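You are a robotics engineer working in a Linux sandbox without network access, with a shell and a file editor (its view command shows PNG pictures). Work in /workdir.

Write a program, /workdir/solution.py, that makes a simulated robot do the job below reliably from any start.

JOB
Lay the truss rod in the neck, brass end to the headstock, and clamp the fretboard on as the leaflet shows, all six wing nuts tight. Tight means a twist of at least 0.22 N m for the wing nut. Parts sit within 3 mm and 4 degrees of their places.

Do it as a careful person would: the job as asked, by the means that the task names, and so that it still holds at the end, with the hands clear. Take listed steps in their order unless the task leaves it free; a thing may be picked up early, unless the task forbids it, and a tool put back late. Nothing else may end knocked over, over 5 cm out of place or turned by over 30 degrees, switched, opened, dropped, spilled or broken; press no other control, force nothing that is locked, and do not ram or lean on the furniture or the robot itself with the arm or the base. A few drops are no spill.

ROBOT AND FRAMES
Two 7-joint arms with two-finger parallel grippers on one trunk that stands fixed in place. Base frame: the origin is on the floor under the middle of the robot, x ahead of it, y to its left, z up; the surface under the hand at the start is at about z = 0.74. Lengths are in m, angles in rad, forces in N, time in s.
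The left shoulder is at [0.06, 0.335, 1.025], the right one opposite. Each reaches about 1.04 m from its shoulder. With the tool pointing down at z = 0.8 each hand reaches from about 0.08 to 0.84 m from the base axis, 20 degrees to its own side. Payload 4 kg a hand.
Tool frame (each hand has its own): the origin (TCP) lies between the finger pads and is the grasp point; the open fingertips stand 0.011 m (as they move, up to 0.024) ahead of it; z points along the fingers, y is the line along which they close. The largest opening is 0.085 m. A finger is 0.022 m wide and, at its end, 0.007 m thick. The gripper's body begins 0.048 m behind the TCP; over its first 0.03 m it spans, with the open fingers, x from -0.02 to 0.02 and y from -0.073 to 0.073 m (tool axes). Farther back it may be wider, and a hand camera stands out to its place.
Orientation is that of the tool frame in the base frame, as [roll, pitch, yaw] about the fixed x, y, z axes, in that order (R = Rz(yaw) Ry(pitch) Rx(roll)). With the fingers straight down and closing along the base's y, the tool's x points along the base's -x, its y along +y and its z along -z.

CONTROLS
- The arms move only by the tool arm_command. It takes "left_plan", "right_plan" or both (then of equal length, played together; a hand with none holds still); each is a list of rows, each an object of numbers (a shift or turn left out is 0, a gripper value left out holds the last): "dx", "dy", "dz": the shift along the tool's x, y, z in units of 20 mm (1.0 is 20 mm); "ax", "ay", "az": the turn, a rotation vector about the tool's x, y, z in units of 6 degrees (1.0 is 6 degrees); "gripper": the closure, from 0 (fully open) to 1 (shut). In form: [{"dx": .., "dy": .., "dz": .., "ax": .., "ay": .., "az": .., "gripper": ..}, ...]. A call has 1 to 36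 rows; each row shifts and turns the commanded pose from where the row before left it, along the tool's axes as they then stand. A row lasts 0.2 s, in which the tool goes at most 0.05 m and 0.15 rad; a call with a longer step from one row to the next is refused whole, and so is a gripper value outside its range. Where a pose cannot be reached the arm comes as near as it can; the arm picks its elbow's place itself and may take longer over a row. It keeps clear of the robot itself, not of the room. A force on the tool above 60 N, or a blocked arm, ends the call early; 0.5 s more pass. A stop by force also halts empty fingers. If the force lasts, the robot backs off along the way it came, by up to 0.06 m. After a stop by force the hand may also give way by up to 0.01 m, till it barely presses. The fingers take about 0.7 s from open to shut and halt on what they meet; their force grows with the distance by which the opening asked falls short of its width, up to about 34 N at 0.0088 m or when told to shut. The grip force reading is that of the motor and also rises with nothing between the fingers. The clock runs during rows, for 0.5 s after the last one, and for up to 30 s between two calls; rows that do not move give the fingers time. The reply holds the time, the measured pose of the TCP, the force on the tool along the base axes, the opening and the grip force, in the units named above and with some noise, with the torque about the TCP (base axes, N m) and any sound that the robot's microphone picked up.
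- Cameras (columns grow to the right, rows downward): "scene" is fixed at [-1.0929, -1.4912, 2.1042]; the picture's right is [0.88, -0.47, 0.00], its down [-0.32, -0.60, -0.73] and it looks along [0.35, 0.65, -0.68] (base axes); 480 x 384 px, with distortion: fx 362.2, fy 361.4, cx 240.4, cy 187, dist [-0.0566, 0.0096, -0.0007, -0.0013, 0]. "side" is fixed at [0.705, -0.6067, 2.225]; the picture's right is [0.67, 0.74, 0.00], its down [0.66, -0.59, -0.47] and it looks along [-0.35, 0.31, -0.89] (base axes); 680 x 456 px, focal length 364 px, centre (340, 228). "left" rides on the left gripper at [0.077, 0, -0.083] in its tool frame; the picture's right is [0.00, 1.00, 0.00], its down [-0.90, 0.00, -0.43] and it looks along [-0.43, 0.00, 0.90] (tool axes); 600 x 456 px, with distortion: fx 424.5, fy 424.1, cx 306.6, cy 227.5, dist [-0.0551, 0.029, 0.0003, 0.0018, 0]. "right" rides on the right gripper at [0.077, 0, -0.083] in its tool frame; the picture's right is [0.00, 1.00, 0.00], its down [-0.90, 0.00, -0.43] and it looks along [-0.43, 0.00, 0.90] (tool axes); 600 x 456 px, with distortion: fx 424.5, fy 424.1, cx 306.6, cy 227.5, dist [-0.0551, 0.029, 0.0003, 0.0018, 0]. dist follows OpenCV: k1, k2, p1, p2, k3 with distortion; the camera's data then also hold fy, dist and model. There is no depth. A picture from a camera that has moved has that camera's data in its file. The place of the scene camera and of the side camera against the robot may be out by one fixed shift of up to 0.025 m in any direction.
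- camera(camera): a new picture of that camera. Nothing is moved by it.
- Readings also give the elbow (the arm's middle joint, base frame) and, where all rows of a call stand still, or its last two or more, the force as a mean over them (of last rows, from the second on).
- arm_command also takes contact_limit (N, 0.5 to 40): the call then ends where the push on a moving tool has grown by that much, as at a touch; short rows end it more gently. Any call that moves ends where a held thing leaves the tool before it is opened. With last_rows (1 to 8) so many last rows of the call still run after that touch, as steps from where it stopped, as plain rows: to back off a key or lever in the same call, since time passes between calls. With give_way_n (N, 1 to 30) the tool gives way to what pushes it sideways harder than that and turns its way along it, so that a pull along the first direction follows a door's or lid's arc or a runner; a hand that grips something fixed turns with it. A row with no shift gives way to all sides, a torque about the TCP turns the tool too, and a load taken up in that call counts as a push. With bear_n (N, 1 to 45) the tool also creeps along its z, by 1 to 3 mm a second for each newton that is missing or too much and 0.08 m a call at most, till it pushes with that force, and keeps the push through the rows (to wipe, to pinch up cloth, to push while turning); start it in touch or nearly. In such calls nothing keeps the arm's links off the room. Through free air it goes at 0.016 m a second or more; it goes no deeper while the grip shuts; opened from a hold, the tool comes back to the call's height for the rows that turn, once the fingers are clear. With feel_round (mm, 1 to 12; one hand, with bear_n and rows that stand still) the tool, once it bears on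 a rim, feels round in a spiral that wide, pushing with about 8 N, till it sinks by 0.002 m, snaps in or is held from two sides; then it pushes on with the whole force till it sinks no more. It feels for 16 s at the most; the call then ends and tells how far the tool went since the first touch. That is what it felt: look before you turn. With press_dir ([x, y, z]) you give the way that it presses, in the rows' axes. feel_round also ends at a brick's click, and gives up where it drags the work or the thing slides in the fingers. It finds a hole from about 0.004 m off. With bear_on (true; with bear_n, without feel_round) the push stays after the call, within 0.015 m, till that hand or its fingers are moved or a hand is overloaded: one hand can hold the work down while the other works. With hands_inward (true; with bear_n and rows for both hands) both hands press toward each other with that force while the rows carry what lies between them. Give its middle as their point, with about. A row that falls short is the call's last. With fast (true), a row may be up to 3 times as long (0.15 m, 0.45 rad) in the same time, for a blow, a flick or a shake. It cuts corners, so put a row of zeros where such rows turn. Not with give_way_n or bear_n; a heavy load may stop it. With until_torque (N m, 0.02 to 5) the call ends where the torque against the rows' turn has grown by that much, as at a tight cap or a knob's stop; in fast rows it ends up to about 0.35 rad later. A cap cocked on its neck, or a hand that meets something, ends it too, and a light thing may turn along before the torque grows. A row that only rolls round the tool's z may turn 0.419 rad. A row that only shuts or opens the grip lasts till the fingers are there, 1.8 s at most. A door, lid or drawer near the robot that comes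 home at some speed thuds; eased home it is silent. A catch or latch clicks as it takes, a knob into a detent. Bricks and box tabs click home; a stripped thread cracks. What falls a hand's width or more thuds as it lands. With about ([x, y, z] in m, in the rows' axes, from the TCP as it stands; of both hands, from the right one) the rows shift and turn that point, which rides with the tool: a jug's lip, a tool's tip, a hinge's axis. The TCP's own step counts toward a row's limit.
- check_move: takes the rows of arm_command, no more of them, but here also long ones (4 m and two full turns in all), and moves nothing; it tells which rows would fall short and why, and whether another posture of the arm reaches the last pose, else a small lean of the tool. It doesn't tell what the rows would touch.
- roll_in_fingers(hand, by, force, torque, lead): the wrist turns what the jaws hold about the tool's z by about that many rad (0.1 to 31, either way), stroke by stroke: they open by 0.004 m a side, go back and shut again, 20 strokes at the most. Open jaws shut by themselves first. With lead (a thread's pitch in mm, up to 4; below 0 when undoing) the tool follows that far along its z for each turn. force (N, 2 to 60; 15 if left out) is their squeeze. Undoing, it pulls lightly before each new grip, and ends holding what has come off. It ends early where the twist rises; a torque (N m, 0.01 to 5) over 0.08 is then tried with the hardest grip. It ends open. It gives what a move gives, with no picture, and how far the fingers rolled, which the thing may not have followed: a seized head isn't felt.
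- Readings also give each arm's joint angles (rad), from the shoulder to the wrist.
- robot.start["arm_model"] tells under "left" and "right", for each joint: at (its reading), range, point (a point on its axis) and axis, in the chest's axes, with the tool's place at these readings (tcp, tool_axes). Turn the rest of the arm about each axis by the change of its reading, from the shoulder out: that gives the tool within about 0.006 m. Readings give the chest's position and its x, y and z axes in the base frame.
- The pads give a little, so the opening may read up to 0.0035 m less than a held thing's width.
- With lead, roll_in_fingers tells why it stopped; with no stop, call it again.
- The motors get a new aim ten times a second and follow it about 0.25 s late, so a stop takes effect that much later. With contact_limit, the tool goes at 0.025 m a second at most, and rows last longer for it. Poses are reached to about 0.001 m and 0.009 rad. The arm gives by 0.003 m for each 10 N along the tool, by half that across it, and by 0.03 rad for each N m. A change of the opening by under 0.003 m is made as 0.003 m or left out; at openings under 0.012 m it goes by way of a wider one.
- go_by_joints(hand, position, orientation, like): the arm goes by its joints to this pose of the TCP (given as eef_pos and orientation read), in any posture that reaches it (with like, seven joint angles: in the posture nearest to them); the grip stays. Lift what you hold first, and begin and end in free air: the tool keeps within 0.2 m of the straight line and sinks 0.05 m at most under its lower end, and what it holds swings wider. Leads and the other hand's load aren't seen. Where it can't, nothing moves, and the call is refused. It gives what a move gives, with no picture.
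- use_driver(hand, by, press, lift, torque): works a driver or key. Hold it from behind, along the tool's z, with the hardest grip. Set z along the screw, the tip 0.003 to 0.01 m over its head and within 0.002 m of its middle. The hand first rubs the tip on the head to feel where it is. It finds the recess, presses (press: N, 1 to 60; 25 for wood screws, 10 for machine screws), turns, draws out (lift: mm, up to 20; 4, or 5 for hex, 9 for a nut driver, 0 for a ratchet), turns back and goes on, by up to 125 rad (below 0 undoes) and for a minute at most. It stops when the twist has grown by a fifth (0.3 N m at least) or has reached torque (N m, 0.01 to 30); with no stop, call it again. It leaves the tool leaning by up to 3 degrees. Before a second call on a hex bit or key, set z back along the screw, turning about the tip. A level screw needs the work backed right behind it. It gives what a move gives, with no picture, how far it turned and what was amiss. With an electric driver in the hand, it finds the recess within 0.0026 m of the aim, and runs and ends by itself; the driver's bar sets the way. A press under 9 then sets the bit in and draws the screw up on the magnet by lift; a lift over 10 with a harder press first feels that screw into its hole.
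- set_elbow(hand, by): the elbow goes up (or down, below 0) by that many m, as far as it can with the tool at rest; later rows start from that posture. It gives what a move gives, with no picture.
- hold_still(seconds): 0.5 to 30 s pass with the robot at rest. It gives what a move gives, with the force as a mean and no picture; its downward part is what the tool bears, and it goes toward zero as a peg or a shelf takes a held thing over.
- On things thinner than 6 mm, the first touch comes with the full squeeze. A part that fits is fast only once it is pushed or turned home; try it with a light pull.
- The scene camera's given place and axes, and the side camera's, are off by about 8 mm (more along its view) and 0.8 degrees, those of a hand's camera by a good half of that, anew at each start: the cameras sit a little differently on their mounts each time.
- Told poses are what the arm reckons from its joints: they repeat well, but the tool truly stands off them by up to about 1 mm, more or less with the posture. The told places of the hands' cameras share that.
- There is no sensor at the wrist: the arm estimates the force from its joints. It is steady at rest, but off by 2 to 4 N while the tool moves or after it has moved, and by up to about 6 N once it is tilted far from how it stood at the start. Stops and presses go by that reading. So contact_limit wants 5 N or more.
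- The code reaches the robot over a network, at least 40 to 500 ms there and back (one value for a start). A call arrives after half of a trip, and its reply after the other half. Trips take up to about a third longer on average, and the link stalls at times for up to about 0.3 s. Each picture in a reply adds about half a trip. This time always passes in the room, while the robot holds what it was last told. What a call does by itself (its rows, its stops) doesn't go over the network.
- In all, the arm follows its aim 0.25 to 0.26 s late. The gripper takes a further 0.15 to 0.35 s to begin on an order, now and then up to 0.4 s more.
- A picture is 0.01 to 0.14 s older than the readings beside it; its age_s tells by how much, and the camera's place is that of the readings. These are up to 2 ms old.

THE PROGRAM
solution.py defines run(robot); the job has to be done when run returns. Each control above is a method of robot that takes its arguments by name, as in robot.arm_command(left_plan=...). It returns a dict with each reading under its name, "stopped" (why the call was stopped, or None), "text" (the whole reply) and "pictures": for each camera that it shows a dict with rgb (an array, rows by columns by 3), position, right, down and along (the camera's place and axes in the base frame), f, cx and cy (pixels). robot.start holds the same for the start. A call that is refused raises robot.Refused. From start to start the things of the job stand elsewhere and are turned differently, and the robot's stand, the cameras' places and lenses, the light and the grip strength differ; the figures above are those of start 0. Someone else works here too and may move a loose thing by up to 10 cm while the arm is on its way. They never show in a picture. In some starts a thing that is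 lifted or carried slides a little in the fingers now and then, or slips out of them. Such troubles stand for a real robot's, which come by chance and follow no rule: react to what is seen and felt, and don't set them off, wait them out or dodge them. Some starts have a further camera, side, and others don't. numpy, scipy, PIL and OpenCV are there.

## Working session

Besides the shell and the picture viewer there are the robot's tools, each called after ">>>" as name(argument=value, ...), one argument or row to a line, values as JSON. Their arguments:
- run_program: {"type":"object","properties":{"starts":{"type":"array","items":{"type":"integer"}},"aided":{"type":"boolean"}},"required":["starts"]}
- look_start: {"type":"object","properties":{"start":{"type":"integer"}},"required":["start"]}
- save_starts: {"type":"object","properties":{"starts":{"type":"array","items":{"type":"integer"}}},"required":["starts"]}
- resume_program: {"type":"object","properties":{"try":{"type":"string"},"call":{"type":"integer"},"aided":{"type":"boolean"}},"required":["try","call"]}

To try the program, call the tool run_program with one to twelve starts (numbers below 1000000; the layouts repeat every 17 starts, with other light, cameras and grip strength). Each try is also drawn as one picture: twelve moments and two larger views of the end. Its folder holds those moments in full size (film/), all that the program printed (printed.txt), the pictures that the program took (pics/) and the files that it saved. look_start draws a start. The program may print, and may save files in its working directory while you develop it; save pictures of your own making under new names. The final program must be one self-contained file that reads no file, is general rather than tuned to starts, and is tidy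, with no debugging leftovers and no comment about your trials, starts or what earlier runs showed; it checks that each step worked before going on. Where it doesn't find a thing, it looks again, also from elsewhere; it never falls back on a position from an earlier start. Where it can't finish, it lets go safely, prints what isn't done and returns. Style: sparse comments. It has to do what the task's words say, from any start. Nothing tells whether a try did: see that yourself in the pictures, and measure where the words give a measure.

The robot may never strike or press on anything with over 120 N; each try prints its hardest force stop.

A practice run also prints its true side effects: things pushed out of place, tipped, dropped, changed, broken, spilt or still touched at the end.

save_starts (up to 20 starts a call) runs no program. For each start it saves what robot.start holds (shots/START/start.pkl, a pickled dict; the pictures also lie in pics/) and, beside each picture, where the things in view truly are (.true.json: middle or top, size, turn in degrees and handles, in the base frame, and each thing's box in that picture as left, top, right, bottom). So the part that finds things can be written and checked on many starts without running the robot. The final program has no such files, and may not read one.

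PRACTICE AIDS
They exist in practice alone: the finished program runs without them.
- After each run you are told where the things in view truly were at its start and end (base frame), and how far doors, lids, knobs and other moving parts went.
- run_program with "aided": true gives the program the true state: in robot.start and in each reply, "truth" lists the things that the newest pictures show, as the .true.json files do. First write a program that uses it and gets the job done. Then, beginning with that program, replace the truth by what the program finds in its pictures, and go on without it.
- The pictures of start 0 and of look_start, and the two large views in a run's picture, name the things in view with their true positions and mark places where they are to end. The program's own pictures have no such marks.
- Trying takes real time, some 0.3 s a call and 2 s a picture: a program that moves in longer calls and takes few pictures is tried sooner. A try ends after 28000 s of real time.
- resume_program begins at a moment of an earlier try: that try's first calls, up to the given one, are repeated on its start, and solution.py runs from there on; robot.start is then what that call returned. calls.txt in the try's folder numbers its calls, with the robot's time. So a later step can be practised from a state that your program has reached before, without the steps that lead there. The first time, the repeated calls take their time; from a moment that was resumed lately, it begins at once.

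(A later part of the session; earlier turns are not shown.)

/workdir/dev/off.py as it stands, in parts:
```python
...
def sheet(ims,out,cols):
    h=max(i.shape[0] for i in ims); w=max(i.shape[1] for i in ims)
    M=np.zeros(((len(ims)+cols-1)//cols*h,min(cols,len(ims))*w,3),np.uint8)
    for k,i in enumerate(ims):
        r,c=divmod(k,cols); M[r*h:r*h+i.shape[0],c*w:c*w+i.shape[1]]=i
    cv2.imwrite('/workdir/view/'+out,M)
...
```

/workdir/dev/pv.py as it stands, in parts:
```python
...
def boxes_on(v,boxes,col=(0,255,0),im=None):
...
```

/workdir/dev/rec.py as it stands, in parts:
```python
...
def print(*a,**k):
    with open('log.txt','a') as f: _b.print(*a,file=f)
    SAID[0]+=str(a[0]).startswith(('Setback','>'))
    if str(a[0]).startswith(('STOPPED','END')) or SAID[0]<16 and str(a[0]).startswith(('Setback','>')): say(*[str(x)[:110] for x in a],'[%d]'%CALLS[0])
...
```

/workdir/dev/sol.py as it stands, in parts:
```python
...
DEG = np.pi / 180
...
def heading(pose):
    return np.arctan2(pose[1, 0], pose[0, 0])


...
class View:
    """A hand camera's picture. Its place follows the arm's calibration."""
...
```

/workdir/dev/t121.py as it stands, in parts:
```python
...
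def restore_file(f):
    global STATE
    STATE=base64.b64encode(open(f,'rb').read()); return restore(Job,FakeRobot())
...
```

>>> run_program(
  starts=[145,146,147,148,149,150,151,152,153,154,155,156],
)

```text
start 145: the program ran to its end; ended at 2280 s after 1115 calls; force stops 0; side effects: none; picture: runs/084_start145/film.png
truly, at the start (base frame, m): blue truss rod middle [0.752, 0.134, 0.745], turned -88.0 degrees; slotted rosewood fretboard middle [0.683, 0.141, 0.76], turned -92.0 degrees; long maple caul middle [0.685, -0.333, 0.752], turned -90.0 degrees; brass locating pin middle [0.6, -0.442, 0.766], turned -90.0 degrees; brass locating pin middle [0.6, -0.498, 0.766], turned -90.0 degrees; red clamp bar middle [0.751, -0.197, 0.746], turned 1.0 degrees; red clamp bar middle [0.769, -0.392, 0.746], turned 9.0 degrees; red clamp bar middle [0.918, -0.471, 0.746], turned 164.0 degrees; wing nut middle [0.722, -0.615, 0.748], turned 27.0 degrees; wing nut middle [0.487, -0.375, 0.75], turned -177.0 degrees; wing nut middle [0.571, -0.481, 0.757], turned -62.0 degrees; wing nut middle [0.558, -0.596, 0.748], turned 17.0 degrees; wing nut middle [0.852, -0.571, 0.748], turned 87.0 degrees; wing nut middle [0.445, -0.602, 0.748], turned 69.0 degrees; neck clamping jig middle [0.557, -0.01, 0.79], turned -90.0 degrees; wing nut board middle [0.552, -0.47, 0.75], turned -90.0 degrees
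truly, at the end (base frame, m): blue truss rod middle [0.557, -0.086, 0.783], turned -90.0 degrees; slotted rosewood fretboard middle [0.557, -0.095, 0.791], turned -90.0 degrees; long maple caul middle [0.557, -0.094, 0.806], turned -90.0 degrees; brass locating pin middle [0.569, 0.1, 0.792], turned -30.0 degrees; red clamp bar middle [0.557, -0.244, 0.824], turned -90.0 degrees; red clamp bar middle [0.557, -0.094, 0.824], turned 90.0 degrees; red clamp bar middle [0.558, 0.055, 0.824], turned 90.0 degrees; wing nut middle [0.51, 0.055, 0.84], turned 61.0 degrees; wing nut middle [0.604, 0.055, 0.84], turned -169.0 degrees; wing nut board middle [0.552, -0.47, 0.75], turned -90.0 degrees; hardware board middle [0.562, 0.635, 0.75], turned -90.0 degrees; short tone bar middle [0.432, -0.808, 0.747], turned 2.0 degrees; long tone bar middle [0.442, -0.852, 0.747], turned -1.0 degrees; red-marked cross brace middle [0.497, -0.898, 0.747], turned 0.0 degrees
Setback: the wing nut is not where it was. [855]
END t=2280 calls 1115 done [1115]

start 146: the program ran to its end; ended at 2532 s after 1148 calls; force stops 0; side effects: none; picture: runs/084_start146/film.png
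truly, at the start (base frame, m): blue truss rod middle [0.761, 0.236, 0.745], turned -89.0 degrees; slotted rosewood fretboard middle [0.69, 0.275, 0.76], turned -86.0 degrees; long maple caul middle [0.668, -0.257, 0.752], turned -91.0 degrees; brass locating pin middle [0.582, -0.336, 0.766], turned -87.0 degrees; brass locating pin middle [0.584, -0.392, 0.766], turned -87.0 degrees; red clamp bar middle [0.754, -0.082, 0.746], turned -3.0 degrees; red clamp bar middle [0.919, -0.335, 0.746], turned -35.0 degrees; red clamp bar middle [0.548, -0.504, 0.746], turned 78.0 degrees; wing nut middle [0.409, -0.048, 0.748], turned -178.0 degrees; wing nut middle [0.797, -0.289, 0.748], turned -64.0 degrees; wing nut middle [0.738, -0.237, 0.748], turned 134.0 degrees; wing nut middle [0.734, -0.329, 0.748], turned -72.0 degrees; wing nut board middle [0.535, -0.367, 0.75], turned -87.0 degrees; neck clamping jig middle [0.557, 0.09, 0.79], turned -90.0 degrees; fretboard rest middle [0.69, 0.275, 0.748], turned -86.0 degrees; short tone bar middle [0.432, -0.708, 0.747], turned 2.0 degrees
truly, at the end (base frame, m): blue truss rod middle [0.557, 0.014, 0.783], turned -90.0 degrees; slotted rosewood fretboard middle [0.557, 0.005, 0.791], turned -90.0 degrees; long maple caul middle [0.556, 0.005, 0.806], turned -90.0 degrees; red clamp bar middle [0.556, -0.145, 0.824], turned -90.0 degrees; red clamp bar middle [0.557, 0.005, 0.824], turned -91.0 degrees; red clamp bar middle [0.557, 0.155, 0.824], turned 91.0 degrees; wing nut middle [0.509, -0.145, 0.84], turned -69.0 degrees; wing nut middle [0.604, 0.005, 0.84], turned -173.0 degrees; wing nut middle [0.51, 0.155, 0.84], turned -131.0 degrees; wing nut middle [0.604, 0.155, 0.84], turned -160.0 degrees; wing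 nut middle [0.51, 0.005, 0.84], turned 60.0 degrees; wing nut middle [0.603, -0.145, 0.84], turned 67.0 degrees; short tone bar middle [0.432, -0.708, 0.747], turned 2.0 degrees; long tone bar middle [0.442, -0.752, 0.747], turned -1.0 degrees; black speed knob middle [0.429, 0.773, 0.747], turned -90.0 degrees; hardware board middle [0.562, 0.735, 0.75], turned -90.0 degrees
Setback: the wing nut slipped out of the fingers. [374]
Setback: the wing nut slipped out of the fingers. [551]
END t=2532 calls 1148 done [1148]

start 147: the program ran to its end; ended at 2328 s after 1084 calls; force stops 0; side effects: none; picture: runs/084_start147/film.png
truly, at the start (base frame, m): blue truss rod middle [0.758, 0.321, 0.745], turned -92.0 degrees; slotted rosewood fretboard middle [0.691, 0.347, 0.76], turned -87.0 degrees; long maple caul middle [0.68, -0.139, 0.752], turned -90.0 degrees; brass locating pin middle [0.579, -0.247, 0.766], turned -85.0 degrees; brass locating pin middle [0.584, -0.303, 0.766], turned -85.0 degrees; red clamp bar middle [0.751, 0.024, 0.746], turned -8.0 degrees; red clamp bar middle [0.747, -0.162, 0.746], turned -9.0 degrees; red clamp bar middle [0.745, -0.344, 0.746], turned -1.0 degrees; wing nut middle [0.906, -0.16, 0.748], turned -153.0 degrees; wing nut middle [0.486, -0.253, 0.757], turned -19.0 degrees; wing nut middle [0.377, -0.428, 0.748], turned 42.0 degrees; wing nut middle [0.656, -0.434, 0.748], turned 124.0 degrees; wing nut middle [0.908, -0.348, 0.748], turned -79.0 degrees; wing nut middle [0.592, -0.202, 0.757], turned 160.0 degrees; wing nut board middle [0.534, -0.28, 0.75], turned -85.0 degrees; neck clamping jig middle [0.557, 0.19, 0.79], turned -90.0 degrees
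truly, at the end (base frame, m): blue truss rod middle [0.556, 0.114, 0.783], turned -90.0 degrees; slotted rosewood fretboard middle [0.557, 0.104, 0.791], turned -90.0 degrees; long maple caul middle [0.556, 0.104, 0.806], turned -90.0 degrees; red clamp bar middle [0.557, -0.045, 0.824], turned -90.0 degrees; red clamp bar middle [0.556, 0.106, 0.824], turned -90.0 degrees; red clamp bar middle [0.557, 0.255, 0.824], turned -90.0 degrees; wing nut middle [0.51, 0.105, 0.84], turned -105.0 degrees; wing nut middle [0.603, -0.045, 0.84], turned 81.0 degrees; wing nut middle [0.51, 0.255, 0.84], turned 86.0 degrees; wing nut middle [0.604, 0.105, 0.84], turned 13.0 degrees; wing nut middle [0.604, 0.255, 0.84], turned 39.0 degrees; wing nut middle [0.509, -0.045, 0.84], turned 129.0 degrees; short tone bar middle [0.432, -0.608, 0.747], turned 2.0 degrees; long tone bar middle [0.442, -0.652, 0.747], turned -1.0 degrees; short brace middle [0.567, -0.564, 0.745], turned 0.0 degrees; red-marked cross brace middle [0.497, -0.698, 0.747], turned 0.0 degrees
END t=2327 calls 1084 done [1084]

start 148: the program ran to its end; ended at 2141 s after 1031 calls; force stops 0; side effects: none; picture: runs/084_start148/film.png
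truly, at the start (base frame, m): blue truss rod middle [0.765, 0.197, 0.745], turned -90.0 degrees; slotted rosewood fretboard middle [0.702, 0.203, 0.76], turned -87.0 degrees; long maple caul middle [0.68, -0.351, 0.752], turned -89.0 degrees; brass locating pin middle [0.594, -0.373, 0.766], turned -88.0 degrees; brass locating pin middle [0.596, -0.429, 0.766], turned -88.0 degrees; red clamp bar middle [0.741, -0.134, 0.746], turned 179.0 degrees; red clamp bar middle [0.896, -0.381, 0.746], turned -50.0 degrees; red clamp bar middle [0.749, -0.464, 0.746], turned 4.0 degrees; wing nut middle [0.422, -0.346, 0.748], turned 79.0 degrees; wing nut middle [0.902, -0.468, 0.748], turned 89.0 degrees; wing nut middle [0.554, -0.567, 0.748], turned -87.0 degrees; wing nut middle [0.757, -0.354, 0.748], turned 0.0 degrees; wing nut board middle [0.547, -0.402, 0.75], turned -88.0 degrees; neck clamping jig middle [0.557, 0.04, 0.79], turned -90.0 degrees; fretboard rest middle [0.702, 0.203, 0.748], turned -87.0 degrees; short brace middle [0.567, -0.714, 0.745], turned 0.0 degrees
truly, at the end (base frame, m): blue truss rod middle [0.557, -0.036, 0.783], turned -90.0 degrees; slotted rosewood fretboard middle [0.557, -0.046, 0.791], turned -90.0 degrees; long maple caul middle [0.556, -0.045, 0.806], turned 90.0 degrees; brass locating pin middle [0.569, 0.15, 0.792], turned -35.0 degrees; red clamp bar middle [0.557, -0.195, 0.824], turned 90.0 degrees; red clamp bar middle [0.557, 0.106, 0.824], turned -91.0 degrees; red clamp bar middle [0.558, -0.045, 0.824], turned 90.0 degrees; wing nut middle [0.604, 0.105, 0.84], turned 21.0 degrees; wing nut middle [0.51, 0.105, 0.84], turned 82.0 degrees; hardware board middle [0.562, 0.685, 0.75], turned -90.0 degrees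; short tone bar middle [0.432, -0.758, 0.747], turned 2.0 degrees; wing nut board middle [0.547, -0.402, 0.75], turned -88.0 degrees; short brace middle [0.567, -0.714, 0.745], turned 0.0 degrees; long tone bar middle [0.442, -0.802, 0.747], turned -1.0 degrees; short brace middle [0.587, -0.758, 0.745], turned 3.0 degrees; red-marked cross brace middle [0.497, -0.848, 0.747], turned 0.0 degrees
END t=2141 calls 1031 done [1031]

start 149: the program ran to its end; ended at 2127 s after 1031 calls; force stops 0; side effects: none; picture: runs/084_start149/film.png
truly, at the start (base frame, m): blue truss rod middle [0.774, 0.214, 0.745], turned -91.0 degrees; slotted rosewood fretboard middle [0.687, 0.203, 0.76], turned -89.0 degrees; long maple caul middle [0.69, -0.348, 0.752], turned -92.0 degrees; brass locating pin middle [0.6, -0.392, 0.766], turned -90.0 degrees; brass locating pin middle [0.6, -0.448, 0.766], turned -90.0 degrees; red clamp bar middle [0.758, -0.105, 0.746], turned 6.0 degrees; red clamp bar middle [0.842, -0.373, 0.746], turned 112.0 degrees; red clamp bar middle [0.866, -0.452, 0.746], turned 98.0 degrees; wing nut middle [0.386, -0.14, 0.748], turned -92.0 degrees; wing nut middle [0.527, -0.597, 0.748], turned 76.0 degrees; wing nut middle [0.426, -0.353, 0.748], turned -110.0 degrees; wing nut middle [0.615, -0.538, 0.748], turned 95.0 degrees; wing nut middle [0.352, -0.441, 0.748], turned 60.0 degrees; neck clamping jig middle [0.557, 0.04, 0.79], turned -90.0 degrees; wing nut board middle [0.552, -0.42, 0.75], turned -90.0 degrees; short brace middle [0.567, -0.714, 0.745], turned 0.0 degrees
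truly, at the end (base frame, m): blue truss rod middle [0.557, -0.036, 0.783], turned -90.0 degrees; slotted rosewood fretboard middle [0.556, -0.045, 0.791], turned -90.0 degrees; long maple caul middle [0.557, -0.044, 0.806], turned -90.0 degrees; brass locating pin middle [0.569, 0.15, 0.792], turned -34.0 degrees; red clamp bar middle [0.556, -0.194, 0.824], turned -90.0 degrees; red clamp bar middle [0.557, -0.044, 0.824], turned 90.0 degrees; red clamp bar middle [0.557, 0.105, 0.824], turned 89.0 degrees; wing nut middle [0.604, 0.105, 0.84], turned 47.0 degrees; wing nut middle [0.603, -0.195, 0.84], turned -105.0 degrees; wing nut middle [0.51, 0.105, 0.84], turned 70.0 degrees; wing nut middle [0.603, -0.045, 0.84], turned 78.0 degrees; hardware board middle [0.562, 0.685, 0.75], turned -90.0 degrees; wing nut board middle [0.552, -0.42, 0.75], turned -90.0 degrees; short tone bar middle [0.432, -0.758, 0.747], turned 2.0 degrees; short brace middle [0.567, -0.714, 0.745], turned 0.0 degrees; long tone bar middle [0.442, -0.802, 0.747], turned -1.0 degrees
Setback: the wing nut slipped out of the fingers. [684]
END t=2126 calls 1031 done [1031]

start 150: the program ran to its end; ended at 1307 s after 779 calls; force stops 0; side effects: none; picture: runs/084_start150/film.png
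truly, at the start (base frame, m): blue truss rod middle [0.759, 0.336, 0.745], turned -88.0 degrees; slotted rosewood fretboard middle [0.684, 0.377, 0.76], turned -94.0 degrees; long maple caul middle [0.689, -0.146, 0.752], turned -93.0 degrees; brass locating pin middle [0.584, -0.244, 0.766], turned -85.0 degrees; brass locating pin middle [0.589, -0.3, 0.766], turned -85.0 degrees; red clamp bar middle [0.757, 0.01, 0.746], turned 0.0 degrees; red clamp bar middle [0.757, -0.145, 0.746], turned 0.0 degrees; red clamp bar middle [0.836, -0.226, 0.746], turned -34.0 degrees; wing nut middle [0.489, -0.405, 0.748], turned 160.0 degrees; wing nut middle [0.587, -0.18, 0.75], turned 15.0 degrees; wing nut middle [0.57, -0.372, 0.748], turned 35.0 degrees; wing nut middle [0.757, -0.353, 0.748], turned -93.0 degrees; wing nut middle [0.351, -0.323, 0.748], turned 16.0 degrees; wing nut middle [0.431, -0.15, 0.748], turned 13.0 degrees; neck clamping jig middle [0.557, 0.19, 0.79], turned -90.0 degrees; wing nut board middle [0.539, -0.277, 0.75], turned -85.0 degrees
truly, at the end (base frame, m): blue truss rod middle [0.557, 0.114, 0.783], turned -90.0 degrees; slotted rosewood fretboard middle [0.557, 0.104, 0.791], turned -90.0 degrees; long maple caul middle [0.557, 0.105, 0.806], turned -90.0 degrees; red clamp bar middle [0.557, -0.045, 0.824], turned 90.0 degrees; red clamp bar middle [0.787, -0.144, 0.754], turned -173.0 degrees; red clamp bar middle [0.558, 0.105, 0.824], turned -91.0 degrees; wing nut middle [0.489, -0.405, 0.748], turned 160.0 degrees; wing nut middle [0.587, -0.18, 0.75], turned 15.0 degrees; wing nut middle [0.57, -0.373, 0.747], turned 35.0 degrees; wing nut middle [0.757, -0.353, 0.748], turned -93.0 degrees; wing nut middle [0.351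, -0.323, 0.748], turned 16.0 degrees; wing nut middle [0.431, -0.15, 0.748], turned 13.0 degrees; short tone bar middle [0.432, -0.608, 0.747], turned 2.0 degrees; long tone bar middle [0.442, -0.652, 0.747], turned -1.0 degrees; short brace middle [0.567, -0.564, 0.745], turned 0.0 degrees; red-marked cross brace middle [0.497, -0.698, 0.747], turned 0.0 degrees
Setback: the clamp bar slipped out of the fingers. [292]
> drag clamp bar False from [ 787. -143.  753.] to [ 787. -143.  753.] [334]
Setback: the clamp bar can't be taken where it lies. [334]
> drag clamp bar False from [ 786. -143.  753.] to [ 786. -143.  753.] [393]
Setback: the clamp bar can't be taken where it lies. [393]
> drag clamp bar False from [ 786. -143.  753.] to [ 786. -143.  753.] [435]
Setback: the clamp bar can't be taken where it lies. [435]
> drag clamp bar False from [ 787. -143.  753.] to [ 787. -143.  753.] [461]
Setback: the clamp bar can't be taken where it lies. [461]
> drag clamp bar False from [ 787. -143.  754.] to [ 787. -143.  754.] [503]
Setback: the clamp bar can't be taken where it lies. [503]
> drag clamp bar False from [ 787. -143.  754.] to [ 787. -143.  754.] [529]
Setback: the clamp bar can't be taken where it lies. [529]
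> drag clamp bar False from [ 787. -143.  753.] to [ 787. -143.  753.] [571]
Setback: the clamp bar can't be taken where it lies. [571]
END t=1307 calls 779 NOT DONE 18 [779]

start 151: the program ran to its end; ended at 2545 s after 1134 calls; force stops 0; side effects: none; picture: runs/084_start151/film.png
truly, at the start (base frame, m): blue truss rod middle [0.762, 0.235, 0.745], turned -90.0 degrees; slotted rosewood fretboard middle [0.699, 0.291, 0.76], turned -86.0 degrees; long maple caul middle [0.682, -0.285, 0.752], turned -93.0 degrees; brass locating pin middle [0.6, -0.342, 0.766], turned -90.0 degrees; brass locating pin middle [0.6, -0.398, 0.766], turned -90.0 degrees; red clamp bar middle [0.75, -0.128, 0.746], turned 1.0 degrees; red clamp bar middle [0.799, -0.325, 0.746], turned -65.0 degrees; red clamp bar middle [0.916, -0.379, 0.746], turned -176.0 degrees; wing nut middle [0.438, -0.323, 0.748], turned -172.0 degrees; wing nut middle [0.781, -0.241, 0.748], turned 167.0 degrees; wing nut middle [0.397, -0.433, 0.748], turned -169.0 degrees; wing nut middle [0.584, -0.296, 0.757], turned -87.0 degrees; wing nut middle [0.531, -0.292, 0.757], turned -97.0 degrees; neck clamping jig middle [0.557, 0.09, 0.79], turned -90.0 degrees; wing nut board middle [0.552, -0.37, 0.75], turned -90.0 degrees; fretboard rest middle [0.699, 0.291, 0.748], turned -86.0 degrees
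truly, at the end (base frame, m): blue truss rod middle [0.557, 0.014, 0.783], turned -90.0 degrees; slotted rosewood fretboard middle [0.557, 0.005, 0.791], turned -90.0 degrees; long maple caul middle [0.557, 0.004, 0.806], turned -90.0 degrees; red clamp bar middle [0.556, -0.144, 0.824], turned -90.0 degrees; red clamp bar middle [0.557, 0.006, 0.824], turned -91.0 degrees; red clamp bar middle [0.558, 0.156, 0.824], turned -90.0 degrees; wing nut middle [0.51, 0.155, 0.84], turned 62.0 degrees; wing nut middle [0.604, 0.005, 0.84], turned -168.0 degrees; wing nut middle [0.604, 0.155, 0.84], turned 34.0 degrees; wing nut middle [0.604, -0.145, 0.84], turned 80.0 degrees; wing nut middle [0.51, 0.005, 0.84], turned -108.0 degrees; wing nut middle [0.51, -0.145, 0.84], turned -53.0 degrees; black speed knob middle [0.429, 0.711, 0.747], turned -90.0 degrees; short tone bar middle [0.432, -0.708, 0.747], turned 2.0 degrees; black speed knob middle [0.367, 0.723, 0.747], turned -90.0 degrees; long tone bar middle [0.442, -0.752, 0.747], turned -1.0 degrees
Setback: the clamp bar has moved. [316]
END t=2545 calls 1134 done [1134]

start 152: the program ran to its end; ended at 2619 s after 1149 calls; force stops 0; side effects: none; picture: runs/084_start152/film.png
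truly, at the start (base frame, m): blue truss rod middle [0.751, 0.33, 0.745], turned -90.0 degrees; slotted rosewood fretboard middle [0.679, 0.296, 0.76], turned -92.0 degrees; long maple caul middle [0.678, -0.252, 0.752], turned -89.0 degrees; brass locating pin middle [0.6, -0.292, 0.766], turned -90.0 degrees; brass locating pin middle [0.6, -0.348, 0.766], turned -90.0 degrees; red clamp bar middle [0.751, -0.054, 0.746], turned -1.0 degrees; red clamp bar middle [0.744, -0.223, 0.746], turned 4.0 degrees; red clamp bar middle [0.878, -0.202, 0.746], turned -86.0 degrees; wing nut middle [0.57, -0.458, 0.748], turned -24.0 degrees; wing nut middle [0.404, -0.128, 0.748], turned 46.0 degrees; wing nut middle [0.805, -0.193, 0.748], turned -107.0 degrees; wing nut middle [0.788, -0.334, 0.748], turned 95.0 degrees; wing nut middle [0.846, -0.325, 0.748], turned -168.0 degrees; neck clamping jig middle [0.557, 0.14, 0.79], turned -90.0 degrees; wing nut board middle [0.552, -0.32, 0.75], turned -90.0 degrees; fretboard rest middle [0.679, 0.296, 0.748], turned -92.0 degrees
truly, at the end (base frame, m): blue truss rod middle [0.557, 0.064, 0.783], turned -90.0 degrees; slotted rosewood fretboard middle [0.557, 0.055, 0.791], turned -90.0 degrees; long maple caul middle [0.556, 0.054, 0.806], turned -90.0 degrees; red clamp bar middle [0.556, -0.095, 0.824], turned -91.0 degrees; red clamp bar middle [0.557, 0.055, 0.824], turned -90.0 degrees; red clamp bar middle [0.557, 0.205, 0.824], turned -90.0 degrees; wing nut middle [0.604, 0.205, 0.84], turned 31.0 degrees; wing nut middle [0.51, -0.095, 0.84], turned 119.0 degrees; wing nut middle [0.604, -0.095, 0.84], turned 68.0 degrees; wing nut middle [0.604, 0.055, 0.84], turned 19.0 degrees; wing nut middle [0.51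, 0.055, 0.84], turned 60.0 degrees; wing nut middle [0.51, 0.205, 0.84], turned 100.0 degrees; short tone bar middle [0.432, -0.658, 0.747], turned 2.0 degrees; long tone bar middle [0.442, -0.702, 0.747], turned -1.0 degrees; red-marked cross brace middle [0.497, -0.748, 0.747], turned 0.0 degrees; black speed knob middle [0.429, 0.761, 0.747], turned -90.0 degrees
END t=2619 calls 1149 done [1149]

start 153: the program ran to its end; ended at 2232 s after 1167 calls; force stops 0; side effects: none; picture: runs/084_start153/film.png
truly, at the start (base frame, m): blue truss rod middle [0.774, 0.376, 0.745], turned -90.0 degrees; slotted rosewood fretboard middle [0.697, 0.354, 0.76], turned -86.0 degrees; long maple caul middle [0.689, -0.138, 0.752], turned -92.0 degrees; brass locating pin middle [0.604, -0.231, 0.766], turned -88.0 degrees; brass locating pin middle [0.606, -0.287, 0.766], turned -88.0 degrees; red clamp bar middle [0.758, 0.03, 0.746], turned -8.0 degrees; red clamp bar middle [0.759, -0.156, 0.746], turned 0.0 degrees; red clamp bar middle [0.879, -0.213, 0.746], turned 5.0 degrees; wing nut middle [0.433, -0.006, 0.748], turned -54.0 degrees; wing nut middle [0.694, -0.403, 0.748], turned 45.0 degrees; wing nut middle [0.761, -0.27, 0.748], turned 4.0 degrees; wing nut middle [0.545, -0.195, 0.757], turned -39.0 degrees; wing nut middle [0.773, -0.331, 0.748], turned 120.0 degrees; neck clamping jig middle [0.557, 0.19, 0.79], turned -90.0 degrees; wing nut board middle [0.557, -0.261, 0.75], turned -88.0 degrees; short brace middle [0.567, -0.564, 0.745], turned 0.0 degrees
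truly, at the end (base frame, m): blue truss rod middle [0.557, 0.114, 0.783], turned -90.0 degrees; slotted rosewood fretboard middle [0.557, 0.105, 0.791], turned -90.0 degrees; long maple caul middle [0.556, 0.105, 0.806], turned -90.0 degrees; red clamp bar middle [0.557, -0.046, 0.824], turned -90.0 degrees; red clamp bar middle [0.556, 0.105, 0.824], turned -90.0 degrees; red clamp bar middle [0.557, 0.255, 0.824], turned -91.0 degrees; wing nut middle [0.51, -0.045, 0.84], turned -41.0 degrees; wing nut middle [0.604, 0.255, 0.84], turned -154.0 degrees; wing nut middle [0.604, 0.105, 0.84], turned 23.0 degrees; wing nut middle [0.51, 0.105, 0.84], turned -99.0 degrees; wing nut middle [0.604, -0.045, 0.84], turned 76.0 degrees; wing nut middle [0.51, 0.255, 0.84], turned -82.0 degrees; short tone bar middle [0.432, -0.608, 0.747], turned 2.0 degrees; long tone bar middle [0.442, -0.652, 0.747], turned -1.0 degrees; short brace middle [0.567, -0.564, 0.745], turned 0.0 degrees; red-marked cross brace middle [0.497, -0.698, 0.747], turned 0.0 degrees
Setback: the wing nut has moved. [603]
END t=2232 calls 1167 done [1167]

start 154: the program ran to its end; ended at 2519 s after 1072 calls; force stops 0; side effects: none; picture: runs/084_start154/film.png
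truly, at the start (base frame, m): blue truss rod middle [0.75, 0.328, 0.745], turned -89.0 degrees; slotted rosewood fretboard middle [0.679, 0.37, 0.76], turned -89.0 degrees; long maple caul middle [0.682, -0.139, 0.752], turned -91.0 degrees; brass locating pin middle [0.58, -0.225, 0.766], turned -86.0 degrees; brass locating pin middle [0.584, -0.281, 0.766], turned -86.0 degrees; red clamp bar middle [0.757, 0.01, 0.746], turned 0.0 degrees; red clamp bar middle [0.773, -0.174, 0.746], turned 179.0 degrees; red clamp bar middle [0.78, -0.378, 0.746], turned 164.0 degrees; wing nut middle [0.587, -0.413, 0.748], turned -131.0 degrees; wing nut middle [0.387, -0.269, 0.748], turned 166.0 degrees; wing nut middle [0.38, -0.386, 0.748], turned -76.0 degrees; wing nut middle [0.516, -0.24, 0.757], turned 133.0 degrees; wing nut middle [0.747, -0.063, 0.75], turned 80.0 degrees; wing nut middle [0.919, -0.142, 0.748], turned -78.0 degrees; wing nut board middle [0.534, -0.256, 0.75], turned -86.0 degrees; neck clamping jig middle [0.557, 0.19, 0.79], turned -90.0 degrees
truly, at the end (base frame, m): blue truss rod middle [0.557, 0.114, 0.783], turned -90.0 degrees; slotted rosewood fretboard middle [0.556, 0.106, 0.791], turned -90.0 degrees; long maple caul middle [0.557, 0.107, 0.806], turned -90.0 degrees; red clamp bar middle [0.557, -0.044, 0.824], turned -90.0 degrees; red clamp bar middle [0.558, 0.105, 0.824], turned 90.0 degrees; red clamp bar middle [0.558, 0.255, 0.824], turned 90.0 degrees; wing nut middle [0.604, 0.255, 0.84], turned -136.0 degrees; wing nut middle [0.51, 0.105, 0.84], turned 60.0 degrees; wing nut middle [0.51, 0.255, 0.84], turned 87.0 degrees; wing nut middle [0.51, -0.045, 0.84], turned 115.0 degrees; wing nut middle [0.604, -0.045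, 0.84], turned 90.0 degrees; wing nut middle [0.604, 0.105, 0.84], turned 47.0 degrees; short tone bar middle [0.432, -0.608, 0.747], turned 2.0 degrees; long tone bar middle [0.442, -0.652, 0.747], turned -1.0 degrees; short brace middle [0.567, -0.564, 0.745], turned 0.0 degrees; red-marked cross brace middle [0.497, -0.698, 0.747], turned 0.0 degrees
END t=2519 calls 1072 done [1072]

start 155: the program ran to its end; ended at 2584 s after 1156 calls; force stops 0; side effects: none; picture: runs/084_start155/film.png
truly, at the start (base frame, m): blue truss rod middle [0.767, 0.288, 0.745], turned -88.0 degrees; slotted rosewood fretboard middle [0.69, 0.287, 0.76], turned -95.0 degrees; long maple caul middle [0.674, -0.21, 0.752], turned -92.0 degrees; brass locating pin middle [0.6, -0.292, 0.766], turned -90.0 degrees; brass locating pin middle [0.6, -0.348, 0.766], turned -90.0 degrees; red clamp bar middle [0.748, -0.031, 0.746], turned 7.0 degrees; red clamp bar middle [0.9, -0.296, 0.746], turned -169.0 degrees; red clamp bar middle [0.817, -0.347, 0.746], turned -26.0 degrees; wing nut middle [0.502, -0.462, 0.748], turned 50.0 degrees; wing nut middle [0.416, -0.381, 0.748], turned 71.0 degrees; wing nut middle [0.753, -0.461, 0.748], turned 152.0 degrees; wing nut middle [0.743, -0.194, 0.748], turned 116.0 degrees; wing nut middle [0.666, -0.502, 0.748], turned -155.0 degrees; wing nut board middle [0.552, -0.32, 0.75], turned -90.0 degrees; neck clamping jig middle [0.557, 0.14, 0.79], turned -90.0 degrees; short brace middle [0.567, -0.614, 0.745], turned 0.0 degrees
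truly, at the end (base frame, m): blue truss rod middle [0.556, 0.065, 0.783], turned -90.0 degrees; slotted rosewood fretboard middle [0.556, 0.056, 0.791], turned -90.0 degrees; long maple caul middle [0.556, 0.056, 0.806], turned -90.0 degrees; red clamp bar middle [0.556, -0.094, 0.824], turned 90.0 degrees; red clamp bar middle [0.557, 0.057, 0.824], turned -90.0 degrees; red clamp bar middle [0.556, 0.206, 0.824], turned -90.0 degrees; wing nut middle [0.604, 0.056, 0.84], turned 21.0 degrees; wing nut middle [0.51, 0.056, 0.84], turned 80.0 degrees; wing nut middle [0.509, 0.206, 0.84], turned -119.0 degrees; wing nut middle [0.604, -0.094, 0.84], turned 59.0 degrees; wing nut middle [0.51, -0.094, 0.84], turned -61.0 degrees; wing nut middle [0.603, 0.206, 0.84], turned 31.0 degrees; short tone bar middle [0.432, -0.658, 0.747], turned 2.0 degrees; long tone bar middle [0.442, -0.702, 0.747], turned -1.0 degrees; short brace middle [0.567, -0.614, 0.745], turned 0.0 degrees; short brace middle [0.587, -0.658, 0.745], turned 3.0 degrees
Setback: the right hand was stopped on its way: the arm fell short. [295]
>  SOUND ['heard: thud'] [837]
Setback: the wing nut slipped out of the fingers. [837]
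END t=2584 calls 1156 done [1156]

start 156: the program ran to its end; ended at 2372 s after 1216 calls; force stops 0; side effects: none; picture: runs/084_start156/film.png
truly, at the start (base frame, m): blue truss rod middle [0.753, 0.327, 0.745], turned -90.0 degrees; slotted rosewood fretboard middle [0.679, 0.334, 0.76], turned -88.0 degrees; long maple caul middle [0.667, -0.153, 0.752], turned -91.0 degrees; brass locating pin middle [0.563, -0.274, 0.766], turned -82.0 degrees; brass locating pin middle [0.571, -0.329, 0.766], turned -82.0 degrees; red clamp bar middle [0.756, 0.029, 0.746], turned 0.0 degrees; red clamp bar middle [0.727, -0.183, 0.746], turned -4.0 degrees; red clamp bar middle [0.818, -0.298, 0.746], turned 138.0 degrees; wing nut middle [0.389, -0.119, 0.748], turned -82.0 degrees; wing nut middle [0.501, -0.237, 0.757], turned -87.0 degrees; wing nut middle [0.38, -0.385, 0.748], turned 40.0 degrees; wing nut middle [0.837, -0.185, 0.748], turned -112.0 degrees; wing nut middle [0.514, -0.364, 0.757], turned 114.0 degrees; wing nut middle [0.787, -0.19, 0.748], turned 105.0 degrees; wing nut board middle [0.52, -0.308, 0.75], turned -82.0 degrees; neck clamping jig middle [0.557, 0.19, 0.79], turned -90.0 degrees
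truly, at the end (base frame, m): blue truss rod middle [0.557, 0.114, 0.783], turned -90.0 degrees; slotted rosewood fretboard middle [0.557, 0.105, 0.791], turned -90.0 degrees; long maple caul middle [0.557, 0.105, 0.806], turned -90.0 degrees; red clamp bar middle [0.558, -0.045, 0.824], turned 90.0 degrees; red clamp bar middle [0.557, 0.106, 0.824], turned -90.0 degrees; red clamp bar middle [0.557, 0.256, 0.824], turned 90.0 degrees; wing nut middle [0.51, -0.045, 0.84], turned -51.0 degrees; wing nut middle [0.604, -0.045, 0.84], turned 75.0 degrees; wing nut middle [0.604, 0.255, 0.84], turned 47.0 degrees; wing nut middle [0.604, 0.105, 0.84], turned 31.0 degrees; wing nut middle [0.51, 0.255, 0.84], turned 84.0 degrees; wing nut middle [0.51, 0.105, 0.84], turned 70.0 degrees; short tone bar middle [0.432, -0.608, 0.747], turned 2.0 degrees; long tone bar middle [0.442, -0.652, 0.747], turned -1.0 degrees; short brace middle [0.567, -0.564, 0.745], turned 0.0 degrees; red-marked cross brace middle [0.497, -0.698, 0.747], turned 0.0 degrees
Setback: the caul slipped out of the fingers. [221]
Setback: the caul slipped out of the fingers. [270]
Setback: the wing nut slipped out of the fingers. [658]
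END t=2372 calls 1216 done [1216]
```

```bash
cd /workdir && sed -n '/step 7/,$p' runs/084_start150/log.txt | head -24 | cut -c1-220; ls runs/084_start150/v03[0-4]*; cd dev; cat > t127.py <<'EOF'
from t121 import *
run='/workdir/runs/084_start150'
j=restore_file(run+'/ck_07.pkl')
def load(n):
    d=pickle.load(open(run+'/v%04d.pkl'%n,'rb')); v=View.__new__(View); x=d['views'][0]
    v.__dict__.update({k:y for k,y in x.items() if k not in('png','arm')}); v.rgb=cv2.imdecode(x['png'],1); v.arm=getattr(j,x['arm']); return v,d
if __name__=='__main__':
    ns=[int(os.path.basename(f)[1:5]) for f in sorted(glob.glob(run+'/v0*.pkl'))]
    ims=[]
    for n in [n for n in ns if 322<n<=334]+[n for n in ns if n>334][:1]:
        v,d=load(n); bar=[t for t in d['things'] if t[0]=='clamp bar' and not t[2]][0]
        print(n,bar[1][:3,3].round(1),heading(bar[1])/DEG,bar[1][:3,:3].round(2).tolist())
        ims.append(boxes_on(v,j.leaflet))
    sheet(ims[:4],'d.png',2)
EOF
python3 t127.py
```

```text
## step 7 put call 387 t=666
> drag clamp bar False from [ 786. -143.  753.] to [ 786. -143.  753.]
Setback: the clamp bar can't be taken where it lies.
   [431] stock boar(542,-275,746) bar(787,-143,754) nut(489,-405,751) nut(587,-180,751) nut(431,-149,751) nut(569,-372,751) nut(757,-352,751) nut(351,-321,751)
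> drag clamp bar False from [ 786. -143.  753.] to [ 786. -143.  753.]
Setback: the clamp bar can't be taken where it lies.
   [457] stock boar(543,-275,746) bar(786,-143,753) nut(581,-365,751) nut(587,-178,751) nut(758,-352,751) nut(489,-405,751) nut(431,-149,751) nut(352,-321,751)
> drag clamp bar False from [ 787. -143.  753.] to [ 787. -143.  753.]
Setback: the clamp bar can't be taken where it lies.
   [499] stock boar(542,-275,746) bar(787,-142,754) nut(489,-405,751) nut(587,-179,751) nut(431,-149,751) nut(569,-372,751) nut(758,-352,751) nut(351,-321,751)
> drag clamp bar False from [ 787. -143.  754.] to [ 787. -143.  754.]
Setback: the clamp bar can't be taken where it lies.
   [525] stock boar(543,-275,746) bar(787,-143,754) nut(570,-371,751) nut(587,-178,751) nut(758,-352,751) nut(489,-405,751) nut(432,-149,751) nut(352,-321,751)
> drag clamp bar False from [ 787. -143.  754.] to [ 787. -143.  754.]
Setback: the clamp bar can't be taken where it lies.
   [567] stock boar(543,-275,746) bar(787,-142,754) nut(489,-405,751) nut(588,-179,751) nut(432,-149,751) nut(570,-372,751) nut(758,-352,751) nut(351,-321,751)
> drag clamp bar False from [ 787. -143.  753.] to [ 787. -143.  753.]
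Setback: the clamp bar can't be taken where it lies.
   [593] stock boar(543,-275,746) bar(787,-143,753) nut(571,-371,751) nut(587,-178,751) nut(758,-352,751) nut(489,-405,751) nut(432,-149,751) nut(352,-321,751)
> drag clamp bar False from [ 787. -143.  754.] to [ 787. -143.  754.]
Setback: the clamp bar can't be taken where it lies.
   [635] stock boar(543,-275,746) bar(788,-142,754) nut(489,-405,751) nut(587,-179,751) nut(431,-149,751) nut(569,-371,751) nut(758,-352,751) nut(351,-321,751)
> drag clamp bar False from [ 787. -143.  753.] to [ 787. -143.  753.]
Setback: the clamp bar can't be taken where it lies.
runs/084_start150/v0300.pkl
runs/084_start150/v0304.pkl
runs/084_start150/v0308.pkl
runs/084_start150/v0312.pkl
runs/084_start150/v0318.pkl
runs/084_start150/v0322.pkl
runs/084_start150/v0326.pkl
runs/084_start150/v0330.pkl
runs/084_start150/v0334.pkl
runs/084_start150/v0342.pkl
runs/084_start150/v0346.pkl
326 [ 836.5 -225.1  751.4] 56.502091450540824 [[0.55, -0.83, -0.0], [0.83, 0.55, 0.0], [-0.0, -0.0, 1.0]]
330 [ 836.5 -225.1  751.4] 56.502091450540824 [[0.55, -0.83, -0.0], [0.83, 0.55, 0.0], [-0.0, -0.0, 1.0]]
334 [ 836.2 -225.2  751.3] 56.47274039590195 [[0.55, -0.83, -0.0], [0.83, 0.55, 0.0], [-0.0, -0.0, 1.0]]
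342 [ 836.2 -225.2  751.3] 56.47274039590195 [[0.55, -0.83, -0.0], [0.83, 0.55, 0.0], [-0.0, -0.0, 1.0]]
```

View /workdir/view/d.png

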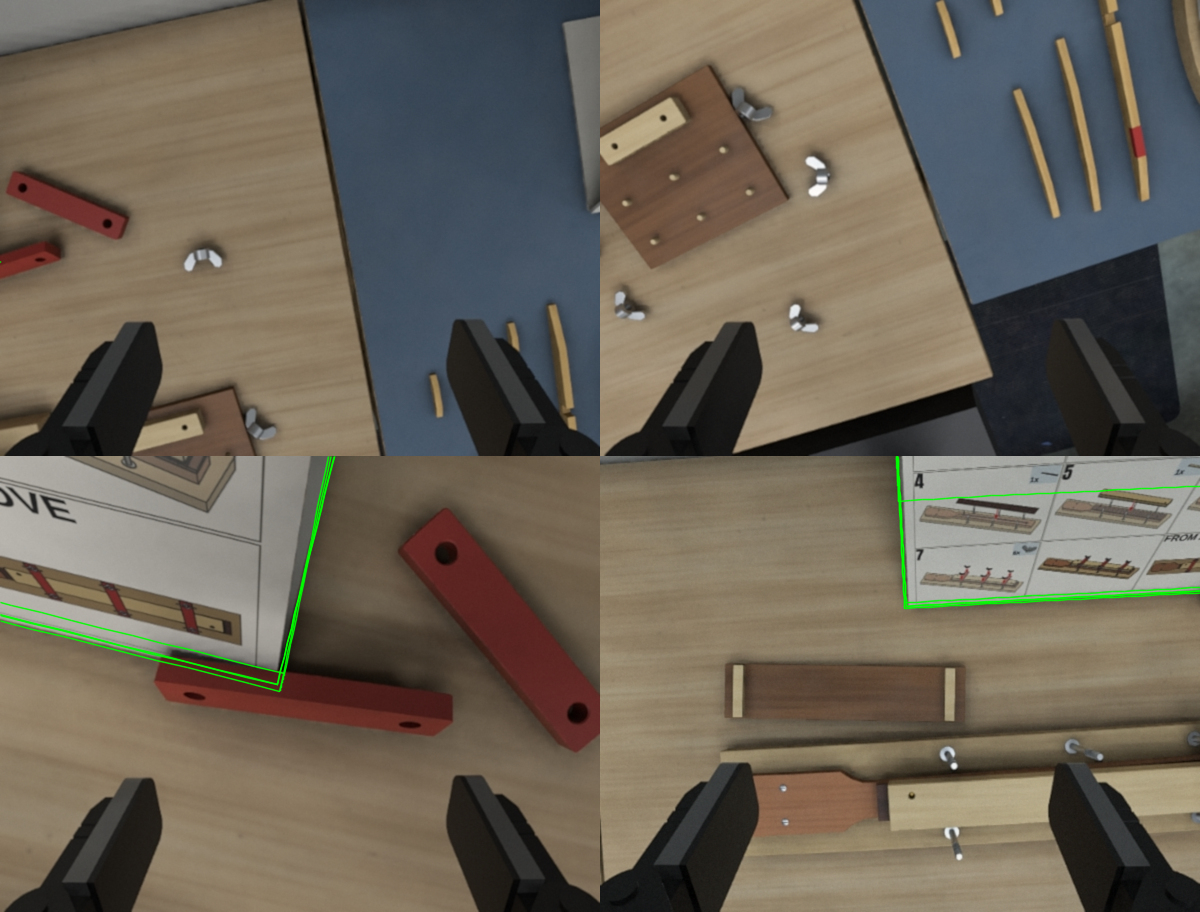

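```bash
cd /workdir; n=$(ls -d runs/0[5-9][0-9]_* | wc -l); echo $n; for d in runs/0[5-9][0-9]_*; do f=$d/log.txt; [ -f $f ] || f=$d/printed.txt; grep -h "^Setback" $f 2>/dev/null | sed 's/ \[[0-9]*\]//' | sort -u; done | sort | uniq -c | sort -rn | head -30; grep -n "def fit_askew" -B22 -A22 src/d_find.py; sed -n '/step 6/,/step 7/p' runs/084_start150/log.txt | cut -c1-200
```

```text
196
     53 Setback: the pin slipped out of the fingers.
     34 Setback: the wing nut slipped out of the fingers.
     24 Setback: the pin is not where it was.
     18 Setback: the wing nut is not where it was.
     17 Setback: the pin can't be taken where it lies.
     16 Setback: the clamp bar slipped out of the fingers.
     13 Setback: the clamp bar is not where it was.
     12 Setback: the fretboard slipped out of the fingers.
      9 Setback: the wing nut has moved.
      9 Setback: the right hand was stopped on its way: the arm fell short.
      9 Setback: the caul slipped out of the fingers.
      7 Setback: the truss rod slipped out of the fingers.
      7 Setback: the clamp bar has moved.
      7 Setback: a wing nut has slid in the fingers.
      4 Setback: the fretboard is not where it was.
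      4 Setback: no loose wing nut is to be seen.
      4 Setback: no loose pin is to be seen.
      4 Setback: forced truss rod 1.
      4 Setback: forced truss rod 0.
      4 Setback: forced pin 1.
      4 Setback: forced pin 0.
      4 Setback: forced no way.
      4 Setback: forced fretboard 1.
      4 Setback: forced fretboard 0.
      3 Setback: the truss rod is not where it was.
      3 Setback: the truss rod does not lie in its place.
      3 Setback: the truss rod can't be taken where it lies.
      3 Setback: the pin does not lie in its place.
      3 Setback: the left hand was stopped on its way: the arm fell short.
      3 Setback: the caul is not where it was.
285-
286-# For each flat part: how many there are, its colour, its outline, and the heights at which its top may lie.
287-FLAT_LOOKS = [(BOARD, 1, board_like, rectangle(-85, 85, 70), (9,)),
288-              (ROD, 1, rod_like, rectangle(-196, 196, 3.5), (9, 30, 52)),
289-              (FRETBOARD, 1, fretboard_like, TAPER, (23, 6, 40, 60)),
290-              (CAUL, 1, caul_like, rectangle(-220, 220, 25), (24, 50, 82)),
291-              (BAR, 3, bar_like, rectangle(-62, 62, 12.5), (12, 36, 60, 95))]
292-# For each small part: how many there are, its colour, its height, and the area that it covers in a picture.
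293-SMALL_LOOKS = [(NUT, 6, steel_like, 11, (100, 900)), (PIN, 2, brass_like, 30, (15, 260))]
294-
295-
296-def either_way(pose):
297-    return pose, pose @ flat(0, 0, 0, np.pi)
298-
299-
300-def fit_flat(views, part, pose, along, across, turn, blockers=()):
301-    pose = search(views, part.edges, pose, (along, across, 0, 0, 0, turn), blockers)
302-    if part.long:
303-        pose = search(views, part.edges, pose, (25, 0, 0, 0, 0, 0), blockers)
304-    return refine(views, part.edges, pose, (3, 3, 0.7, 0.002, 0.0007, 0.03), blockers)
305-
306-
307:def fit_askew(views, part, pose, blockers=()):
308-    """Fit a part that may have come to lie on something else."""
309-    fits, lever = [fit_flat(views, part, pose, 8, 8, 2 * DEG, blockers)], norm(part.cloud).max()
310-    for rise, (roll, tip) in itertools.product((-10, 0, 10), ((0, -12), (0, 0), (0, 12), (-0.35, 0), (0.35, 0))):
311-        start = pose @ frame(Z * rise, rot((roll, tip / lever, 0)))
312-        start = search(views, part.edges, start, (8, 8, 0, 0, 0, 6 / lever), blockers)
313-        if part.long:
314-            start = search(views, part.edges, start, (25, 0, 0, 0, 0, 0), blockers)
315-        spread = 3, 3, 5, 0.03 + abs(roll) / 3, 6 / lever, 3 / lever
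316-        found, share = refine(views, part.edges, start, spread, blockers, (8, 5, 3, 2))
317-        fits.append((found, share - 0.08 - abs(roll) / 5))
318-    return best(fits)
319-
320-
321-def find_flat(views, maps, part, likeness, outline, yaw, count):
322-    """Poses of flat parts. They mostly lie along the jig, and level at the first map's height."""
323-    found, span = [], (10, 6, (1.5 if part.long else 4) * DEG)
324-    sweeps = ([np.arange(-10, 11)] if part.long else []) + [np.arange(-90, 90, 1.5 if part.long else 4)]
325-    for (rank, level), turns in ((item, turns) for item in enumerate(maps) for turns in sweeps):
326-        for start, score in level.match(likeness, outline, yaw + turns * DEG, count + 1):
327-            if score < 0.25 or any(norm(start[:2, 3] - other[:2, 3]) < 18 for other in found):
328-                continue
329-            pose, share = best(fit_flat(views, part, way, *span) for way in either_way(start))
## step 6 put call 277 t=475
  [285] take clamp bar [ 756.54 -144.63  751.38] yaw 90.0 tilt 0.0 right: width 25 open 37 lean 0 twist 1.3 stretch 724 cost 1.4 -> goal tilt 0 lean 0 twist -0.7
   [285] way right n=1 gaps start 25.0 goal 9.9 leaflet 9.9 from [ 742. -125.  821.] to [ 757. -145.  810.]
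   [292] stopped: stopped in row 5 (right hand): the held thing left the tool; the commanded pose is now the measured one
Setback: the clamp bar slipped out of the fingers.
   [330] stock boar(542,-275,746) bar(836,-225,745) bar(787,-143,754) nut(489,-405,751) nut(587,-179,751) nut(432,-149,751) nut(570,-372,751) nut(757,-352,751) nut(351,-321,751)
> drag clamp bar False from [ 787. -143.  753.] to [ 787. -143.  753.]
Setback: the clamp bar can't be taken where it lies.
   [356] stock boar(543,-275,746) bar(836,-225,745) bar(787,-143,753) nut(570,-371,751) nut(587,-178,751) nut(758,-351,751) nut(489,-405,751) nut(432,-149,751) nut(352,-321,751)
  [360] take clamp bar [ 835.45 -225.47  750.77] yaw 56.5 tilt 0.0 right: width 25 open 37 lean 20 twist 1.0 stretch 715 cost 2.2 -> goal tilt 0 lean 20 twist -0.9
     got width 24.8
   [371] in hand, 1 views: share 0.41 slid 1.8 [ 0.9  0.4 -1.6  0.2 -0.3 -0.4]
   [375] in hand, 2 views: share 0.64 slid 0.7 [-0.5  0.2 -0.7  0.2  0.5 -0.4]
   [378] lowered True: off [ 0.6 -0.5  0.1] F [ 0.4 -0.6 -0.8]
   [386] seated clamp bar True share 0.88 off 1.3 [ 0.7 -0.3  0.2 -0.  -0.6 -0.1]
## step 7 put call 387 t=666
```

```bash
cd /workdir && grep -l "truss rod can't" runs/*/log.txt; for f in $(grep -l "truss rod slipped" runs/*/log.txt); do echo $f $(tail -1 $f); grep -A12 "truss rod slipped" $f | grep "take truss" | cut -c1-90; done; grep -l "truss rod slipped" runs/*/printed.txt | head -20
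```

```text
runs/032_start20/log.txt
runs/043_start25/log.txt
runs/053_start3/log.txt
runs/053_start7/log.txt
runs/061_start15/log.txt
runs/042_start29/log.txt END t=2136 calls 1025 done
  [115] take truss rod [712.75 161.93 770.45] yaw 91.1 tilt 0.0 left: width 6 open 18 lean
runs/053_start3/log.txt END t=390 calls 258 NOT DONE 8
runs/053_start5/log.txt END t=671 calls 365 done
  [100] take truss rod [742.34 305.93 748.38] yaw 90.1 tilt 0.0 left: width 6 open 18 lean
runs/053_start6/log.txt END t=702 calls 443 NOT DONE 4
  [100] take truss rod [752.49 300.68 748.6 ] yaw 87.5 tilt 0.0 left: width 6 open 18 lean
runs/053_start7/log.txt END t=560 calls 274 NOT DONE 8
  [103] take truss rod [560.3   26.01 824.35] yaw 89.7 tilt 2.9 left: width 6 open 18 lean
runs/054_start7/log.txt END t=538 calls 282 done
runs/060_start10/log.txt END t=465 calls 276 done
  [97] take truss rod [758.99 235.22 748.2 ] yaw 91.3 tilt 0.0 left: width 6 open 18 lean 
runs/042_start29/printed.txt
runs/053_start3/printed.txt
runs/053_start5/printed.txt
runs/053_start6/printed.txt
runs/053_start7/printed.txt
runs/054_start7/printed.txt
runs/060_start10/printed.txt
runs/076_start133/printed.txt
```

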